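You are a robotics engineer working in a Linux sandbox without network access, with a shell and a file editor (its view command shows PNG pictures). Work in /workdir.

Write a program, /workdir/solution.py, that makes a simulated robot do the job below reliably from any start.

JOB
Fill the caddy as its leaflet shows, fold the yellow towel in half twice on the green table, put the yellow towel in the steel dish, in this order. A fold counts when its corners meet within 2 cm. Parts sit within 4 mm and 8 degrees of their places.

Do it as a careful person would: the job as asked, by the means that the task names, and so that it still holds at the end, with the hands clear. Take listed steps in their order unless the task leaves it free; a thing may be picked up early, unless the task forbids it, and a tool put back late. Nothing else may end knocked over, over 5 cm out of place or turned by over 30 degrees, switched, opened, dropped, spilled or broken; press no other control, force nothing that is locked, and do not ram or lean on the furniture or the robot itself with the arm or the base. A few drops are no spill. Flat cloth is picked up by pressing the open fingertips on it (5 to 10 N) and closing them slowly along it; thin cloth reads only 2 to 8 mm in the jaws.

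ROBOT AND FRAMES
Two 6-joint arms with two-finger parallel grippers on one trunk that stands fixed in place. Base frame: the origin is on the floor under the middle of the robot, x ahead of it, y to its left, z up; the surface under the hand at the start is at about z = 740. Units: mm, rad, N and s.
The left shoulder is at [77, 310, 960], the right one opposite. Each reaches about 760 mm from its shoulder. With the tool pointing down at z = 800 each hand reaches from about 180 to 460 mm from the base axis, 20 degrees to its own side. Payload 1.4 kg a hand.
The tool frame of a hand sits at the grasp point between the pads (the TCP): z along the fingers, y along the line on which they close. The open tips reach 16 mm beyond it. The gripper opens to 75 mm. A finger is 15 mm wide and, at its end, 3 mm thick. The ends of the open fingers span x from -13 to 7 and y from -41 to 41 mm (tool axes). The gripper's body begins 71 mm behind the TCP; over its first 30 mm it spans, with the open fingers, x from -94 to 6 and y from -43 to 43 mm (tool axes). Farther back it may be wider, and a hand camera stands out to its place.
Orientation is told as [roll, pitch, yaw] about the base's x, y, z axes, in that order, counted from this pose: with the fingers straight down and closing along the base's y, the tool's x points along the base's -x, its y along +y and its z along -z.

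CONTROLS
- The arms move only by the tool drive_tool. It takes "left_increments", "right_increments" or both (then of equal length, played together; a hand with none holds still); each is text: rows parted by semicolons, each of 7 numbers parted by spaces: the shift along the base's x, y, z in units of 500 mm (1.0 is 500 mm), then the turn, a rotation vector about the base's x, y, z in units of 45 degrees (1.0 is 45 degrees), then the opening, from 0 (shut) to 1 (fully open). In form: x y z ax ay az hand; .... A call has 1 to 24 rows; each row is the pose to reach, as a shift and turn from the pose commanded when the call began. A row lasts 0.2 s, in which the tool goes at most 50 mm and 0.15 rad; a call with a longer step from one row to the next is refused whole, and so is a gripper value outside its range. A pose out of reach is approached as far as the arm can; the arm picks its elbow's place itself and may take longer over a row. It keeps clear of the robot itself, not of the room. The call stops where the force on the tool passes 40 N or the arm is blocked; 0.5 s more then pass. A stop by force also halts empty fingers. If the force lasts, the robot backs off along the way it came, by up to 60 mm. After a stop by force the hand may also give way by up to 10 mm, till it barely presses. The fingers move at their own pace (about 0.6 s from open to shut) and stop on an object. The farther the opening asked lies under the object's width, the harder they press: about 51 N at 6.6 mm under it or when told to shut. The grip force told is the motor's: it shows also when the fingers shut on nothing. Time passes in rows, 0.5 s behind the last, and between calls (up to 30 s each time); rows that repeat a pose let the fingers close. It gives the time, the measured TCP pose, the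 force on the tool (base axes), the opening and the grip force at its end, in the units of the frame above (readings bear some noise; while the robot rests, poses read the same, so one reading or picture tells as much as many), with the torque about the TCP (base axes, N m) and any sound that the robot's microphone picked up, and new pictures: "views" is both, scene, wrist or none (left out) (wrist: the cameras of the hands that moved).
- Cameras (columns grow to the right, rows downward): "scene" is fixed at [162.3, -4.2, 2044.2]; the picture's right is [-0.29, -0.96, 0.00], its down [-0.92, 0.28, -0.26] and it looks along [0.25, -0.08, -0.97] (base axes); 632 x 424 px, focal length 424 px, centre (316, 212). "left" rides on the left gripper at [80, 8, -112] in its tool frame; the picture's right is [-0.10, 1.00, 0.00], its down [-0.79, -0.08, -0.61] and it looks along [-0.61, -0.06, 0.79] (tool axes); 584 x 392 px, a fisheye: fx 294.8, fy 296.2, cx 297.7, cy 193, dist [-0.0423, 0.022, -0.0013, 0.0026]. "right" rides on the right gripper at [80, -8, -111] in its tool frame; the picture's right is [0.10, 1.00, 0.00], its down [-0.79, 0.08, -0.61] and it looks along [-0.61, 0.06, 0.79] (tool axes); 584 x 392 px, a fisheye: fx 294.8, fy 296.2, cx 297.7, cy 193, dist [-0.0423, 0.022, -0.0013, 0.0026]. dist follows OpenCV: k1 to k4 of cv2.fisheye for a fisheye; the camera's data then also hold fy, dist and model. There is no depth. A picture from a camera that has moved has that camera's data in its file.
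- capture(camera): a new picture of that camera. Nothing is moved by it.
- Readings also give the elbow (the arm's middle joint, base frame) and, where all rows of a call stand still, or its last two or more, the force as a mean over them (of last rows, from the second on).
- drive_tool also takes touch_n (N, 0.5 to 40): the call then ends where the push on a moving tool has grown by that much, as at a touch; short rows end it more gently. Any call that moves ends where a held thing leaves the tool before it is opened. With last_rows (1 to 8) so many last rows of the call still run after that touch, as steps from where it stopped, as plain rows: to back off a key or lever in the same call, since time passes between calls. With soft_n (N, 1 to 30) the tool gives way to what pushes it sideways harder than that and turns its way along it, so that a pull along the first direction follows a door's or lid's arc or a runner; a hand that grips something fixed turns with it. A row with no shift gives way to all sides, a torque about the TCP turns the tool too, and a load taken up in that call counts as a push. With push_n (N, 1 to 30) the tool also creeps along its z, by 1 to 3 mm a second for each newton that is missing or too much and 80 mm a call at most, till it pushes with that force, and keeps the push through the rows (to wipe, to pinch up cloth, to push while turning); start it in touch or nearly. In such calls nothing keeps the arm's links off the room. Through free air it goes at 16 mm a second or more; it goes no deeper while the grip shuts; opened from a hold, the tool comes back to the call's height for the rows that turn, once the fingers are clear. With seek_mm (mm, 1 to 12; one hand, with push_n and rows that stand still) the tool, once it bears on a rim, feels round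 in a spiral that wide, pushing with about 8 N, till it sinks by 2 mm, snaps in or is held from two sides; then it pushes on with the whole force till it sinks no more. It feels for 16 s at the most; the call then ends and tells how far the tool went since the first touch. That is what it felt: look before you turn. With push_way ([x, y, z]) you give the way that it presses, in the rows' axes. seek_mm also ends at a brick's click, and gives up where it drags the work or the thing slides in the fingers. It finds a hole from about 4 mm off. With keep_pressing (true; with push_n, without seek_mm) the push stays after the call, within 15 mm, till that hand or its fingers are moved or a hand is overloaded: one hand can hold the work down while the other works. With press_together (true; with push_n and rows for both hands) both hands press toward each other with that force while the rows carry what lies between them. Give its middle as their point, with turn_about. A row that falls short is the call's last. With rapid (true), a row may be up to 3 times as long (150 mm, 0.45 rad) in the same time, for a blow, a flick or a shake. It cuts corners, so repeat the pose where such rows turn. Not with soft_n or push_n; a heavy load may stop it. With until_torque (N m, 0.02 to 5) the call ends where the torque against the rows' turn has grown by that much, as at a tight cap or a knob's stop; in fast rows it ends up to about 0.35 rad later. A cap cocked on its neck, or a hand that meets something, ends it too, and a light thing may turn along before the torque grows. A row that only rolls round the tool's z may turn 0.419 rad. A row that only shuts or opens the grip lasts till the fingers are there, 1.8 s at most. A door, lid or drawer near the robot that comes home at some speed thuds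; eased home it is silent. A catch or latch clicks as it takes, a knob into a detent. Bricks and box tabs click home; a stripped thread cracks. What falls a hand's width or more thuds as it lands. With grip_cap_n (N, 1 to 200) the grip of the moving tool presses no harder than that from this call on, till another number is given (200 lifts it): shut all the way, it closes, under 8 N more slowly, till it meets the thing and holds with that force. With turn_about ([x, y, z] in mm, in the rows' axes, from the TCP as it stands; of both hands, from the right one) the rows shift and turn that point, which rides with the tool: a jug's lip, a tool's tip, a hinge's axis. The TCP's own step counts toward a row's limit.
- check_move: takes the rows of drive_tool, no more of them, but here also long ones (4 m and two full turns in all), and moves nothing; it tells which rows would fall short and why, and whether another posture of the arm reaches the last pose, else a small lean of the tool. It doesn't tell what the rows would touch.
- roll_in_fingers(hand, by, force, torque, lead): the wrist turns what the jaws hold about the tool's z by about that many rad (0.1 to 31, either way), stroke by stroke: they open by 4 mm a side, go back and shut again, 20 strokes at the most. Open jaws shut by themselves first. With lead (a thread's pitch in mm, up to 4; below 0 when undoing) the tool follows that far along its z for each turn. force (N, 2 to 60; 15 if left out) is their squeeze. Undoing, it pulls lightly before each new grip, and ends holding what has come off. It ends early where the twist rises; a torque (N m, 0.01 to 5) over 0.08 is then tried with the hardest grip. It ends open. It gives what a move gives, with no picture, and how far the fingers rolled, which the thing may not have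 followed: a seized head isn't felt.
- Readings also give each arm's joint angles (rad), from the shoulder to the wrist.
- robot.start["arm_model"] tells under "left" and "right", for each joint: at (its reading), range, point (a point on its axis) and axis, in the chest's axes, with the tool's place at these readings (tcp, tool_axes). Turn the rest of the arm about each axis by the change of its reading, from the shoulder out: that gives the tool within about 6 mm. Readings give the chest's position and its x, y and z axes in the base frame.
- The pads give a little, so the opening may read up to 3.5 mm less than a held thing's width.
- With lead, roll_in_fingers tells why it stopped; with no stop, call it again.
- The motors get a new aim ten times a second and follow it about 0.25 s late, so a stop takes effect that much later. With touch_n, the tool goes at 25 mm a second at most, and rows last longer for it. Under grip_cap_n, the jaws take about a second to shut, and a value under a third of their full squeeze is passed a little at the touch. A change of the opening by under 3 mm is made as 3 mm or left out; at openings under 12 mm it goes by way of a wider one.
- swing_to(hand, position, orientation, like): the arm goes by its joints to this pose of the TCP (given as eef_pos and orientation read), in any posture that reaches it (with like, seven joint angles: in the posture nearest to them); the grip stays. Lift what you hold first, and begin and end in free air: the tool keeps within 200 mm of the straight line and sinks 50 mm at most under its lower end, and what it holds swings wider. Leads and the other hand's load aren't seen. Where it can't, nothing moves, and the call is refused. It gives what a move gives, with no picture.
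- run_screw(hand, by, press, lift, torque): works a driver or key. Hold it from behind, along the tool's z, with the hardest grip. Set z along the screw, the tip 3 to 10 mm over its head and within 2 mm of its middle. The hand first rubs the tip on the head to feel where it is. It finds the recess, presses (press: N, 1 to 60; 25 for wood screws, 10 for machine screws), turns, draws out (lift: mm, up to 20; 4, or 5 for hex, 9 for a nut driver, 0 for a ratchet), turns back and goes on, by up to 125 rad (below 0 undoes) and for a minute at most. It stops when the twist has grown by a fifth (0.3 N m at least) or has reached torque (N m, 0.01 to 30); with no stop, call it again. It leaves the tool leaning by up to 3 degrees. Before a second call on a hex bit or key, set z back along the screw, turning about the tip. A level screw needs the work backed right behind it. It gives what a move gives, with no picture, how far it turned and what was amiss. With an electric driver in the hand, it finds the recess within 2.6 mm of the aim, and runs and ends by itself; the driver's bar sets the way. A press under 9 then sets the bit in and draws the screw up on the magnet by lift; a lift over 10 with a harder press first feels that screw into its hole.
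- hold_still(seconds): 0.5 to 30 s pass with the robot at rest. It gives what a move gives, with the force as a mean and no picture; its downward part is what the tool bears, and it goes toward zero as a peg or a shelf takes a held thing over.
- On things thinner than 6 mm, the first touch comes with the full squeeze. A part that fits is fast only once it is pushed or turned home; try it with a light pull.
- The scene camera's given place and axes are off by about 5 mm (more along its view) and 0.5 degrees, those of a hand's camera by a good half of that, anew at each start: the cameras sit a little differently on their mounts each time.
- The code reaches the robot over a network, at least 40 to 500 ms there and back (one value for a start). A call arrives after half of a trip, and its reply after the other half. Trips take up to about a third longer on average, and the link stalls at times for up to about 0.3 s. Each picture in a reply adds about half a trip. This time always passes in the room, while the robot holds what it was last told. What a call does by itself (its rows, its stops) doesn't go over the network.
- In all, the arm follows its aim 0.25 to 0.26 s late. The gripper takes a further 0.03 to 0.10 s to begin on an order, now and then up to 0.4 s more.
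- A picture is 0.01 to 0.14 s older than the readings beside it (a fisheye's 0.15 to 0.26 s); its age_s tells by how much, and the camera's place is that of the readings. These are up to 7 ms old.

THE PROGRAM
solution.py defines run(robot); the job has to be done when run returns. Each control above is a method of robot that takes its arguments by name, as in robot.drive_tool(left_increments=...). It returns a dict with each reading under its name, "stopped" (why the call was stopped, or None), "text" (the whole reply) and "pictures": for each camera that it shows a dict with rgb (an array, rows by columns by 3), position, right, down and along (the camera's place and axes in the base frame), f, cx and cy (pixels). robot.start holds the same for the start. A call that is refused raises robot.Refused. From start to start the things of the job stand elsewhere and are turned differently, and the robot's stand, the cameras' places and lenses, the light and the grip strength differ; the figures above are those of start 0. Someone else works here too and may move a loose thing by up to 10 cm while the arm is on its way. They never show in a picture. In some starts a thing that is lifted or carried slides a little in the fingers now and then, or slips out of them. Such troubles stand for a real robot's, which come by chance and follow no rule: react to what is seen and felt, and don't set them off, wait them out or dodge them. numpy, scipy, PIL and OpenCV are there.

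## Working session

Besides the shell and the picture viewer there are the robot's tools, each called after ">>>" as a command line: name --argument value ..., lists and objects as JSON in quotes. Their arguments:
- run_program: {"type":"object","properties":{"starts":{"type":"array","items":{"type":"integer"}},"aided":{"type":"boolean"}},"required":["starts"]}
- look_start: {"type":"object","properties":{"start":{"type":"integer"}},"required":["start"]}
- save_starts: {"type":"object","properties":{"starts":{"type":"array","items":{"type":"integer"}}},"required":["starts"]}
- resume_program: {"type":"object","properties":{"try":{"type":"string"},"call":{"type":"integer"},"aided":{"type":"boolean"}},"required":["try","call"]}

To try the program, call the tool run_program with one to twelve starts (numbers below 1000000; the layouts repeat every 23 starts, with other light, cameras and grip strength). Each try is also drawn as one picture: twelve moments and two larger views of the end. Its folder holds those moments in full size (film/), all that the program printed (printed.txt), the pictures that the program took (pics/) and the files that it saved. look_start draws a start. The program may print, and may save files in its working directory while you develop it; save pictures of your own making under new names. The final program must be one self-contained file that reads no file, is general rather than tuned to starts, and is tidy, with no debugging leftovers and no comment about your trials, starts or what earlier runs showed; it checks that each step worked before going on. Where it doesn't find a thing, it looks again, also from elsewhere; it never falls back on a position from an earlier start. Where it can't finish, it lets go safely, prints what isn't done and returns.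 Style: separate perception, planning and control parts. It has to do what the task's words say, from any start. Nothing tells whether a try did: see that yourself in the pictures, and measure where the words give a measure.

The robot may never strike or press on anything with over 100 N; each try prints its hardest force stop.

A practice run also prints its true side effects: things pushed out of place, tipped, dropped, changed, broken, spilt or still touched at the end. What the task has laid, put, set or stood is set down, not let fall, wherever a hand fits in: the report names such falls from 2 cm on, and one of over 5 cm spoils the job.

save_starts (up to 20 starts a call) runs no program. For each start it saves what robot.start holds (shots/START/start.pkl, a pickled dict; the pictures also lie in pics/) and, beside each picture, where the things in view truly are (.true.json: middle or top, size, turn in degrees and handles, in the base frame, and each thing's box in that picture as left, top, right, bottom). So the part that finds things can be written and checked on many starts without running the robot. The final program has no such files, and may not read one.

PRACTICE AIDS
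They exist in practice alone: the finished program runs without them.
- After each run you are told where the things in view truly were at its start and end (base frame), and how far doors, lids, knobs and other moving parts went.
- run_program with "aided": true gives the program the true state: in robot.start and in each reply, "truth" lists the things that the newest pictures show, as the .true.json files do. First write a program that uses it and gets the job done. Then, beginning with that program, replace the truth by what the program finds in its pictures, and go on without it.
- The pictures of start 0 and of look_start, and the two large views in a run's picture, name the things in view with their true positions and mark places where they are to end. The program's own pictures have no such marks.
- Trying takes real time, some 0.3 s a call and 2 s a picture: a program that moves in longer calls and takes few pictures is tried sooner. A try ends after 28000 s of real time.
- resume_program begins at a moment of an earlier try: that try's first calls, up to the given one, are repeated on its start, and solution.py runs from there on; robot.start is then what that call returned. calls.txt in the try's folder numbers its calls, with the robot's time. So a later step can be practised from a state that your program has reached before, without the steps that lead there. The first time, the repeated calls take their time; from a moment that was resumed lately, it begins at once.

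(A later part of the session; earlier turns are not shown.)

```bash
cd /workdir; cat src/i_towel.py
```

```text
from h_caddy import *  # build: drop

# ======================================================================================
# Control: taking and leaving cloth
# ======================================================================================


class Hold:
    """Cloth in a hand: the opening that gathered it, and toward which finger (1 or -1 along y) its edge lies."""

    def __init__(self, opening, edge, pinch=None):
        self.opening, self.edge, self.pinch = opening, edge, pinch


class ClothHands:
    """The ways in which the hands take cloth and leave it."""

    def __init__(self, operator):
        self.operator, self.rig, self.scene, self.space = operator, operator.rig, operator.scene, operator.space
        self.planner = ClothPlanner(self.space)
        self.holds = {}

    def map_towel(self, middle, size=150.0, cell=2.0, z=CLOTH_Z):
        """Look at the towel from above till all of its outline is well seen."""
        self.operator.park("left")
        towel = TowelMap(middle, 225.0 * cell, cell, z)
        points = Grid(np.subtract(middle[:2], size), np.add(middle[:2], size), size).points(z).reshape(-1, 3)
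        for _ in range(4):
            view = self.operator.view("right", points, (300.0, 360.0, 420.0), towel.eyes)
            towel.add(view, self.scene.hidden("towel", "dish"))
            if not towel.area:
                self.scene.lost.add("towel")
                raise Trouble("the towel is not where it was")
            points = towel.doubtful(0.12)[::3]
            if len(points) < 2:
                break
            points = points + 25.0 * line_of_sight(towel.middle, points)[0]
        self.scene.things["towel"] = Heap(towel)
        return towel

    def sight(self, side, point, reach, under=0, z=CLOTH_Z):
        """The corner near the point as the hand's own camera shows it now, in the arm's terms; or None."""
        view = self.operator.look(side)
        patch = TowelMap(point, 130.0, 1.0, z)
        patch.add(view, self.scene.hidden("towel"))
        seen = patch.corner_near(point, reach)
        return seen and (seen.uppermost(view, under) if under else seen).placed(view.slack)

    def sight_edge(self, side, frame):
        """The frame, shifted onto the cloth's edge as the hand's own camera shows it now, in the arm's terms."""
        view = self.operator.look(side)
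        patch = TowelMap(frame.p, 130.0, 1.0, CLOTH_Z + LAYER)
        patch.add(view, self.scene.hidden("towel"))
        edge = patch.edge_near(frame)
        note('edge', side, edge and edge.p - frame.p)
        if edge is None:
            raise Trouble("the towel's edge is not where it was")
        return view.slack @ edge

    def hover(self, side, pose, opening):
        """Bring the hand to where its camera shows the cloth that it is to touch at this pose."""
        self.operator.note_arms()
        above = self.planner.sighting(side, pose, opening)
        if above is None:
            raise Trouble(f"the {side} hand cannot get at the towel")
        self.operator.go(side, above, opening, ignore=("towel",))

    def press(self, poses, force):
        """Bring the fingertips down to these poses from just above, and press them on the cloth."""
        rig = self.rig
        above = {side: pose.shifted(8.0 * UP) for side, pose in poses.items()}
        rig.follow({side: [pose] for side, pose in above.items()}, step=25.0)
        rig.settle(above, 1.0, 2)
        rig.nudge({side: rig.arms[side].give(pose, -force * UP, pose.to_world(FINGER_TIP * UP)) - 8.0 * np.eye(6)[2]
                   for side, pose in poses.items()}, step=10.0, rest=2)

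    def wipe(self, openings, still):
        """Bring the fingers to these openings slowly; one (1 or -1 along y; 0 for neither) stays where it is."""
        arms = self.rig.arms
        changes = {side: opening - arms[side].width for side, opening in openings.items()}
        shares = np.linspace(0.0, 1.0, 2 + round(max(map(abs, changes.values())) / 7.0))[1:]
        shifts = {side: -still[side] * changes[side] / 2 * unit(at_height(self.rig.hand(side).R[:, 1], 0.0))
                  for side in openings}
        done = self.rig.drive({side: [arms[side].aim.shifted(share * shifts[side]) for share in shares] for side in openings},
                              {side: list(arms[side].width + shares * changes[side]) for side in openings})
        if not done:
            self.rig.grip(openings, 2)
        return shifts

    def gather(self, side, pose, hold, force, least, most=FULL_OPENING):
        """Shut the open fingertips on the cloth, toward the inner one, and lift it a little; tells whether they hold enough."""
        self.press({side: pose}, force)
        shift = self.wipe({side: 0.0}, {side: -0.9 * hold.edge})[side]
        self.rig.move(side, pose.shifted(0.6 * shift + 18.0 * UP), step=12.0)
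        self.holds[side] = hold
        note('pinch', side, hold.opening, force, 'tilt', tilt_of(pose) * 57, 'width', self.rig.arms[side].width)
        if not least <= self.rig.arms[side].width <= most:
            self.leave({side: pose.shifted(0.6 * shift)})
        return side in self.holds

    def take_corner(self, pinch, reach=35.0):
        """Pinch the corner, by one grasp after the other until the fingers hold all of its layers."""
        side, grasps = pinch.side, pinch.grasps
        for k, grasp in enumerate(grasps):
            self.operator.note_arms()
            pose = self.planner.beside(pinch.anew(pinch.corner, grasps[k:]))[1]
            if pose is not None:
                self.hover(side, pose, grasp.opening)
                seen = self.sight(side, pinch.corner.point, reach, pinch.corner.under, pinch.rim)
                note('sight', side, seen and (seen.point - pinch.corner.point, round(seen.flaw, 1)))
                if seen is None or seen.inward @ pinch.corner.inward < 0.8:
                    raise Trouble("the towel's corner is not where it was")
                pinch, pose = self.planner.beside(pinch.anew(seen, grasps[k:]))
            if pose is None:
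                raise Trouble(f"the {side} hand cannot reach the towel's corner")
            hold = Hold(grasp.opening, -np.sign(pose.R[:, 1] @ pinch.across), pinch)
            if self.gather(side, pose, hold, grasp.force, grasp.least, SINGLE_LAYER if pinch.corner.under else FULL_OPENING):
                return
        raise Trouble(f"the {side} hand does not get hold of the towel")

    def scoop(self, scoop):
        """Shut the leaning hand on the cloth's edge."""
        side, rig, shares = scoop.side, self.rig, np.linspace(0.0, 1.0, 9)[1:]
        for deeper in (0.0, 5.0):
            self.hover(side, scoop.pose, scoop.OPENING)
            pose = scoop.pose.shifted(self.sight_edge(side, scoop.edge).p - scoop.edge.p - 0.4 * deeper * UP)
            rig.move(side, pose.shifted(8.0 * (UP - scoop.edge.R[:, 0])), pose, step=20.0)
            rig.settle({side: pose}, 1.0, 2)
            slide = scoop.slide + deeper * scoop.edge.R[:, 0]
            if not rig.drive({side: [rig.arms[side].aim.shifted(share * slide) for share in shares]},
                             {side: list(scoop.OPENING * (1.0 - shares))}):
                rig.grip({side: 0.0}, 2)
            note('scoop', side, rig.arms[side].width)
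            if rig.arms[side].width > 1.0:
                self.holds[side] = Hold(scoop.OPENING, 0.0)
                return
            self.slip_off(side, -scoop.edge.R[:, 0])
        raise Trouble(f"the {side} hand does not get hold of the towel's edge")

    def slip_off(self, side, away):
        """Open the leaning hand in the air and draw it back from the cloth."""
        self.holds.pop(side, None)
        self.rig.grip({side: 36.0}, 3)
        hand = self.rig.hand(side)
        self.rig.move(side, hand.shifted(-40.0 * hand.R[:, 2]), hand.shifted(60.0 * (away - hand.R[:, 2])), step=25.0)

    def back_out(self, side, away):
        """Open the leaning hand over the cloth, keeping its lower finger up, and draw it out from under what it held."""
        arm, hand = self.rig.arms[side], self.rig.hand(side)
        upward = np.sign(hand.R[2, 1]) * hand.R[:, 1]
        steps = ((12.0, 0.0), (18.0, 0.0), (24.0, 0.0), (30.0, 3.0), (36.0, 10.0), (40.0, 22.0), (40.0, 38.0), (40.0, 55.0))
        self.holds.pop(side)
        self.rig.drive({side: [arm.aim.shifted(max(width - 22.0, 0.0) / 2 * upward + back * (away + UP / 4)) for width, back in steps]},
                       {side: [width for width, _ in steps]})
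        self.operator.rise(side, 70.0)

    def check_holds(self):
        if any(self.rig.arms[side].width < 1.0 for side in self.holds):
            raise Trouble("the towel has slipped out of the fingers")

    def lift_off(self, poses):
        self.rig.follow({side: [self.space.lifted(side, pose, pose.p[2] + rise) or pose for rise in (10.0, 45.0)]
                         for side, pose in poses.items()}, step=15.0)

    def leave(self, poses, force=3.0):
        """Set the held cloth down, and wipe what the fingers have gathered flat again toward its edge."""
        self.press(poses, force)
        holds = {side: self.holds.pop(side) for side in poses}
        self.log('pressed', self.film)
        shifts = self.wipe({side: min(hold.opening + 12.0, FULL_OPENING) for side, hold in holds.items()},
                           {side: -hold.edge for side, hold in holds.items()})
        self.log('opened', self.film)
        self.lift_off({side: pose.shifted(shifts[side]) for side, pose in poses.items()})

    def let_go(self):
        """Lower whatever cloth the hands still hold onto the table, open them and go up."""
        downs = {}
        for side in self.holds:
            hand = self.rig.hand(side)
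            poses = (self.planner.hand_at(side, at_height(hand.p + shift, CLOTH_Z + 15.0), bearing(-hand.R[:, 0]), lean=True)
                     for shift in (0.3 * (hand.p[2] - CLOTH_Z - 40.0) * heading(0.0), np.zeros(3)))
            downs[side] = next((pose for pose in poses if self.planner.free(side, pose, 50.0)), hand)
        self.holds = {}
        if downs:
            self.rig.follow({side: [pose] for side, pose in downs.items()}, step=25.0)
            self.rig.grip({side: 50.0 for side in downs}, 3)
        for side in SIDES:
            if self.rig.hand(side).p[2] < TABLE_Z + 110.0:
                self.operator.rise(side, 60.0)

    def drag(self, drag):
        """Take a corner and draw it along; it is left at the end, unless the other hand is to take its partner."""
        side = drag.pinch.side
        self.operator.park(other(side))
        self.take_corner(drag.pinch)
        self.rig.move(side, *drag.way[:-1], drag.way[-1].shifted(12.0 * UP), step=28.0)
        self.check_holds()
        if drag.partner is None:
            self.leave({side: drag.way[-1]})

    def haul(self, haul):
        """Take the heap by its middle and slide it along the table."""
        side = haul.side
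        self.operator.park(other(side))
        self.hover(side, haul.first, 60.0)
        if not self.gather(side, haul.first, Hold(60.0, 0.0), 8.0, 1.0):
            raise Trouble(f"the {side} hand does not get hold of the towel")
        self.rig.move(side, haul.last.shifted(15.0 * UP), haul.last.shifted(6.0 * UP), step=22.0)
        self.holds.pop(side)
        self.rig.grip({side: 55.0}, 3)
        self.operator.rise(side, 70.0)


# ======================================================================================
# Control: spreading, folding and stowing the towel
# ======================================================================================
ROUNDS = 18


def line_between(corners):
    """The frame on the line from the "right" to the "left" corner, with y that way, and the hem's span along it."""
    across = at_height(corners["left"] - corners["right"], 0.0)
    span = min(np.linalg.norm(across), TOWEL_WIDTH + 3.0)
    height = (corners["left"][2] + corners["right"][2]) / 2
    return Pose(at_height(corners["right"] + span / 2 * unit(across), height), rot_z(bearing(across) - math.pi / 2)), span


class TowelWork(ClothHands):
    """Spreads the towel, folds it twice and lays it in the dish."""

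    def __init__(self, operator):
        super().__init__(operator)
        self.tried, self.left_at, self.drags = [], None, 0
        self.folds, self.yaw, self.stowed = 0, 0.0, False
        self.skew, self.misses, self.refolds = SKEW, None, 0

    def spread(self, towel):
        """Make one move toward holding a short hem in both hands; tells whether they now do."""
        for move in filter(None, self.planner.spreading_moves(towel, self.left_at, self.drags >= 4)):
            kind = (type(move), getattr(move, "partner", None) is None)
            if not any(kind == before and np.linalg.norm(move.point - point) < 15.0 for before, point in self.tried):
                break
        else:
            self.tried = []
            raise Trouble("no corner of the towel can be taken")
        self.tried = self.tried[-3:] + [(kind, move.point)]
        if isinstance(move, Haul):
            note('haul', move.side, move.first.p, move.last.p)
            self.haul(move)
            return False
        if isinstance(move, Pair):
            note('pair', [(pinch.corner.point, round(pinch.corner.flaw, 1), round(pinch.yaw, 1)) for pinch in move.pinches.values()])
            self.take_pair(move)
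            self.lay_out()
            return False
        self.drags += 1
        note('drag', move.pinch.side, move.pinch.hem, move.pinch.sense, move.pinch.corner.point, move.pinch.corner.flaw, move.way[-1].p, move.cost, move.partner)
        self.drag(move)
        self.left_at = at_height(move.way[-1].to_world(TIP_REACH * UP), CLOTH_Z)
        if move.partner is not None:
            self.take_partner(other(move.pinch.side), move.partner)
        return move.partner is not None

    def take_partner(self, side, expected):
        """Find the other end of the hem that one hand holds, and take it with this one."""
        held, patch = self.rig.hand(other(side)).p, TowelMap(expected, 260.0, 2.0)
        points = Grid(expected[:2] - 70.0, expected[:2] + 70.0, 70.0).points(CLOTH_Z).reshape(-1, 3)
        for _ in range(2):
            patch.add(self.operator.view(side, points, (260.0, 320.0, 380.0), patch.eyes), self.scene.hidden("towel", "dish"))
            partner = patch.hem_end(held, INWARD_HEM[side])
            self.log_map(patch, 'partner', expected, partner and (partner.point, round(partner.flaw, 1)))
            if partner is not None:
                return self.take_corner(hem_pinch(side, partner))
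        raise Trouble("the hem's other corner does not lie free")

    def take_pair(self, pair):
        self.operator.park("left")
        for side in SIDES[::-1]:
            self.take_corner(pair.pinches[side])
            self.holds[side].pinch = pair.stances[side]

    def pinches(self):
        return {side: self.holds[side].pinch for side in SIDES}

    def hem_hands(self, line, span, *stop):
        return self.planner.hem_hands(self.pinches(), line, span, *stop)

    def carry_hem(self, line, span, way, step=25.0, rest=1):
        """Carry the held side through these places (ahead, height), counted from a line on the table."""
        self.carry([self.hem_hands(line, span, *stop) for stop in way], step, rest)

    def carry(self, stops, step, rest=1):
        if None in stops:
            raise Trouble("the hands cannot carry the towel there")
        if not self.rig.follow({side: [stop[side] for stop in stops] for side in SIDES}, step=step, rest=rest):
            raise Trouble("the hands were stopped with the towel")
        self.check_holds()

    def lift(self, site):
        """Lift the held hem off the table where it lies, and bring it over the site."""
        line = line_between({side: at_height(self.rig.hand(side).p, CLOTH_Z) for side in SIDES})[0]
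        self.drags, self.left_at = 0, None
        for share in (0.3, 0.6, 1.0) if self.rig.hand("right").p[2] < TABLE_Z + 150.0 else ():
            stop = (0.0, 0.6 * share * TOWEL_LENGTH)
            if share == 1.0 or self.hem_hands(line.toward(site, share), TOWEL_WIDTH, *stop):
                self.carry_hem(line.toward(site, share), TOWEL_WIDTH, [stop], 30.0, 0)

    def hang(self, site, shake):
        self.carry_hem(site, TOWEL_WIDTH, [HANG], 35.0, 6)
        if shake:
            beats = [site.R @ beat for beat in [(30.0, 0.0, 0.0), (-20.0, 0.0, -55.0)] * 4 + [(0.0, 0.0, 0.0)] * 6]
            self.rig.drive({side: [self.rig.arms[side].aim.shifted(beat) for beat in beats] for side in SIDES}, rapid=True)
        self.log('hang')

    def lay_out(self):
        """Lay the hanging towel out away from the robot, which leaves its other hem free."""
        site, way = self.planner.flat_site(self.pinches()) or (None, None)
        if site is None:
            raise Trouble("there is no room to lay the towel out")
        self.lift(site)
        self.hang(site, True)
        self.carry_hem(site, TOWEL_WIDTH, way)
        self.holds = {}
        self.rig.grip({side: 50.0 for side in SIDES}, 4)
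        self.lift_off({side: self.rig.hand(side) for side in SIDES})
        self.scene.things["towel"].middle = site.to_world((TOWEL_LENGTH / 2, 0.0, 0.0))

    def lower_corners(self, line, reach):
        """The square corners near this line's ends, each as its own hand sees it."""
        found = {}
        for side in SIDES:
            seen = self.sight(side, line.to_world((0.0, OUTWARD[side] * TOWEL_WIDTH / 2, 0.0)), reach)
            note('lower', side, seen and (seen.point, round(seen.flaw, 1), line.R.T @ seen.inward * 10))
            if seen is not None and seen.flaw < 3.0 and seen.inward @ line.R @ unit((1.0, -OUTWARD[side], 0.0)) > 0.85:
                found[side] = seen.point
        return found

    def bring_over(self, line):
        """Bring the held hem over the half that lies on the table; gives the lower corners near this line, or None."""
        self.carry_hem(line @ self.skew, TOWEL_WIDTH, OVER, 22.0, 0)
        corners = {}
        for shift in (0.0, -40.0):
            self.carry_hem(line @ self.skew, TOWEL_WIDTH, [(80.0 + shift, 55.0)], 22.0)
            corners.update(self.lower_corners(line.shifted((shift + 10.0) * line.R[:, 0]), 65.0))
            if len(corners) == 2:
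                break
        self.log('near', False)
        if len(corners) == 2 and abs(np.linalg.norm(corners["left"] - corners["right"]) - TOWEL_WIDTH) < 12.0:
            return corners
        return None

    def lay_over(self, corners):
        """Set the held hem down on the lower corners, and see how well it meets them."""
        line, span = line_between(corners)
        self.carry_hem(line @ self.skew, span, [(STUB + 25.0, 30.0 + LAYER)], 15.0)
        corners.update(self.lower_corners(line, 15.0))
        line, span = line_between(corners)
        hands = self.hem_hands(line @ self.skew, span, STUB, 2 * LAYER - 4.0, False)
        if hands is None:
            raise Trouble("the hands cannot set the towel down")
        self.log('before', False)
        self.leave(hands, 2.0)
        self.log('left')
        self.folds, self.yaw, self.misses = 1, bearing(line.R[:, 0]), None
        self.scene.things["towel"].middle = line.to_world((ONCE_FOLDED[0] / 2, 0.0, 0.0))
        self.misses = {side: self.miss(side, hands[side], corners[side], line) for side in SIDES}
        note('misses', self.misses)

    def miss(self, side, hand, lower, line):
        """Where the upper corner lies as seen from the lower one, in the line's axes; or None if they are not seen."""
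        self.hover(side, hand, 50.0)
        view = self.operator.look(side)
        inward = np.array([1.0, -OUTWARD[side]])
        frame = view.slack.inverse() @ Pose(lower, line.R @ np.diag([*inward, 1.0]))
        upper, outer = layer_ends(view, frame, CLOTH_Z + LAYER, True), layer_ends(view, frame, CLOTH_Z, False)
        note('layers', side, upper, outer)
        if upper is None or outer is None:
            return None
        return inward * np.where(upper - outer > 4.0, upper - outer, np.minimum(upper, 2.0))[:2]

    def first_fold_is_true(self):
        """Whether the corners meet well enough to fold again; if not, the next hem is aimed to make up for the miss."""
        if self.misses is None or any(miss is None for miss in self.misses.values()):
            return self.refolds >= 2
        ends = {side: np.array([0.0, OUTWARD[side] * TOWEL_WIDTH / 2, 0.0]) for side in SIDES}
        errors = {side: np.append(self.misses[side], 0.0) + end - SKEW.to_world(end) for side, end in ends.items()}
        turn = (errors["right"][0] - errors["left"][0]) / TOWEL_WIDTH
        self.skew = self.skew @ Pose(-0.3 * (errors["left"] + errors["right"]), rot_z(-0.6 * turn))
        note('errors', errors)
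        return np.abs(list(errors.values())).max() < 12.0 + 2.0 * self.refolds

    def fold_once(self):
        """Hang the towel by the hem that the hands hold, lay its lower half on the table and bring that hem back over it.

        If either hem is not straight, the towel is only laid out flatter.
        """
        self.folds = 0
        site = self.planner.fold_site(self.pinches())
        if site is None:
            raise Trouble("there is no room to fold the towel")
        note('site', site.p, bearing(site.R[:, 0]))
        self.lift(site)
        sound = all(hold.pinch.corner.flaw < 1.8 and self.rig.arms[side].width < 6.5 for side, hold in self.holds.items())
        note('widths', [self.rig.arms[side].width for side in SIDES])
        for attempt in range(2 * sound):
            self.hang(site, attempt > 0)
            self.carry_hem(site, TOWEL_WIDTH, DRAPE)
            corners = self.bring_over(site)
            if corners is not None:
                self.lay_over(corners)
                return
        self.lay_out()

    def take_top(self, folded):
        """Take the upper layer of the once folded towel by its hem."""
        self.operator.park("left")
        for side in SIDES[::-1]:
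            corner = folded.corner(-1, OUTWARD[side], 1)
            self.take_corner(hem_pinch(side, corner).anew(corner, UPPER_EDGE), 50.0)

    def follow_corner(self, page, reach):
        """Count the page's stops from where the staying corner now is, within `reach`; gives how far that has slid."""
        view = self.operator.look("right")
        frame = view.slack.inverse() @ page.base
        ends = layer_ends(view, frame, CLOTH_Z, False, reach / 2 - 5.0, reach + 5.0)
        note('staying', page.base.p, ends)
        if ends is None or np.linalg.norm(ends) > reach:
            return 0.0
        page.base = page.base.shifted(page.base.R @ ends)
        return np.linalg.norm(ends)

    def lay_page(self, page, stops):
        way = [page.at("right", *stop) for stop in stops]
        if None in way:
            raise Trouble("the right hand cannot lay the towel's side down")
        self.rig.move("right", *way, step=14.0)
        self.rig.settle({"right": way[-1]}, 1.5, 1)

    def fold_again(self, page):
        """Turn the left side of the once folded towel over onto its right side."""
        across = page.base.R[:, 1]
        self.take_corner(page.pinch)
        self.log('held', False)
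        self.lay_page(page, [(page.base.to_local(self.rig.hand("right").to_world(TIP_REACH * UP))[1], 22.0, 0.45)])
        self.scoop(page.scoop)
        self.log('shut', False)
        self.carry([page.both(*stop) for stop in page.RISING], 16.0)
        self.follow_corner(page, 40.0)
        self.log('top', False)
        self.carry([page.both(*stop) for stop in page.FALLING], 16.0)
        self.log('near')
        self.slip_off("left", across)
        self.lay_page(page, page.LAYING)
        slid = self.follow_corner(page, 20.0)
        self.log('laid', False)
        if slid > 4.0:
            self.lay_page(page, page.LAYING[1:])
            self.log('laid2')
        self.back_out("right", -across)
        self.log('out')
        self.folds, self.yaw = 2, bearing(page.base.R[:, 0])
        self.scene.things["towel"].middle = page.result().frame.p

    def find_dish(self):
        dish = self.scene.things["dish"].pose
        points = dish.to_world([(x, y, 15.0) for x in (-160.0, 0.0, 160.0) for y in (-130.0, 0.0, 130.0)])
        views = []
        for _ in range(2):
            views.append(self.operator.view("right", points, (330.0, 380.0, 430.0), [view.camera.pose.p for view in views]))
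        found = search_dish(views, self.scene.calibration)
        note('dish', dish.p, found and found.pose.p)
        if found is None:
            raise Trouble("the dish is not where it was")
        self.scene.things["dish"] = found

    def take_all(self, pinch):
        """Pinch all layers of the twice folded towel by the middle of its hems."""
        for grasp in pinch.grasps:
            pinch = pinch.anew(pinch.corner, [grasp])
            pose, middle = self.planner.pinch_hand(pinch), pinch.corner.point + pinch.inset * pinch.corner.ahead
            if pose is None:
                break
            self.hover("right", pose, grasp.opening)
            pose = pose.shifted(self.sight_edge("right", Pose(middle, rot_z(bearing(pinch.corner.behind)))).p - middle)
            if self.gather("right", pose, Hold(grasp.opening, -np.sign(pose.R[:, 1] @ pinch.across)), grasp.force, grasp.least):
                return
        raise Trouble("the right hand does not get hold of all the layers")

    def stow(self, folded):
        """Carry the twice folded towel to the dish and lay it in."""
        self.find_dish()
        drag, rig = self.planner.stowing(folded), self.rig
        if drag is None:
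            raise Trouble("the right hand cannot bring the towel to the dish")
        note('stow', drag.pinch.sense, drag.pinch.toe, [round(tilt_of(pose), 2) for pose in drag.way])
        self.take_all(drag.pinch)
        self.log('pinched')
        hand = rig.hand("right")
        high = self.space.lifted("right", hand.shifted(80.0 * folded.frame.R[:, 0]), drag.way[0].p[2])
        rig.move("right", hand.toward(high, 0.5).shifted(20.0 * UP), high, step=20.0)
        self.log('lifted')
        rig.move("right", *self.space.sweep("right", high, drag.way[0]), step=25.0, rest=3)
        self.check_holds()
        self.log('over')
        rig.move("right", *drag.way[1:-1], step=14.0)
        self.log('laid')
        self.leave({"right": drag.way[-1]}, 4.0)
        self.stowed, self.yaw = True, bearing(self.scene.things["dish"].pose.R[:, 0])
        self.scene.things["towel"].middle = self.scene.things["dish"].pose.p

    def find_towel(self):
        if "towel" in self.scene.lost or "towel" not in self.scene.things:
            self.scene.lost.discard("towel")
            self.operator.survey()
        if "towel" not in self.scene.things:
            raise Trouble("the towel cannot be found")
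        size, cell = (100.0, 1.5) if self.folds else (150.0, 2.0)
        return self.map_towel(self.scene.things["towel"].middle, size, cell, DISH_FLOOR + LAYER if self.stowed else CLOTH_Z)

    def lies_in_dish(self, folded):
        corners = self.scene.things["dish"].pose.to_local([corner.point for corner in folded.corners()])
        return folded.fits(TWICE_FOLDED, 10.0) and np.all(np.abs(corners[:, :2]) < np.add(DISH_HALF[:2], 5.0))

    def advance(self):
        """Look at the towel and take the next step; tells whether none is left."""
        towel = self.find_towel()
        folded = towel.rectangle(wrap(2 * self.yaw) / 2) if self.folds else None
        self.log_map(towel, 'rect' if folded else 'hems', self.folds, folded and (folded.frame.p, round(bearing(folded.frame.R[:, 0]), 2), folded.size, round(folded.stray)))
        if self.stowed and self.lies_in_dish(folded):
            return True
        self.stowed = False
        if self.folds == 2 and folded.fits(TWICE_FOLDED, 6.0):
            self.stow(folded)
        elif self.folds == 1 and folded.fits(ONCE_FOLDED, 40.0):
            page = Page(self.planner, folded)
            if folded.fits(ONCE_FOLDED) and self.first_fold_is_true() and page.is_feasible():
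                self.fold_again(page)
            else:
                self.refolds += 1
                self.take_top(folded)
                self.fold_once()
        else:
            self.folds = 0
            if self.spread(towel):
                self.fold_once()
        return False

    def finish(self):
        """Fold the towel twice and lay it in the dish."""
        for _ in range(ROUNDS):
            try:
                if self.advance():
                    return
            except Trouble as trouble:
                note('TROUBLE', trouble)
                print(f"Trying again: {trouble}.")
                self.let_go()
        raise Trouble("the towel does not come right")
```

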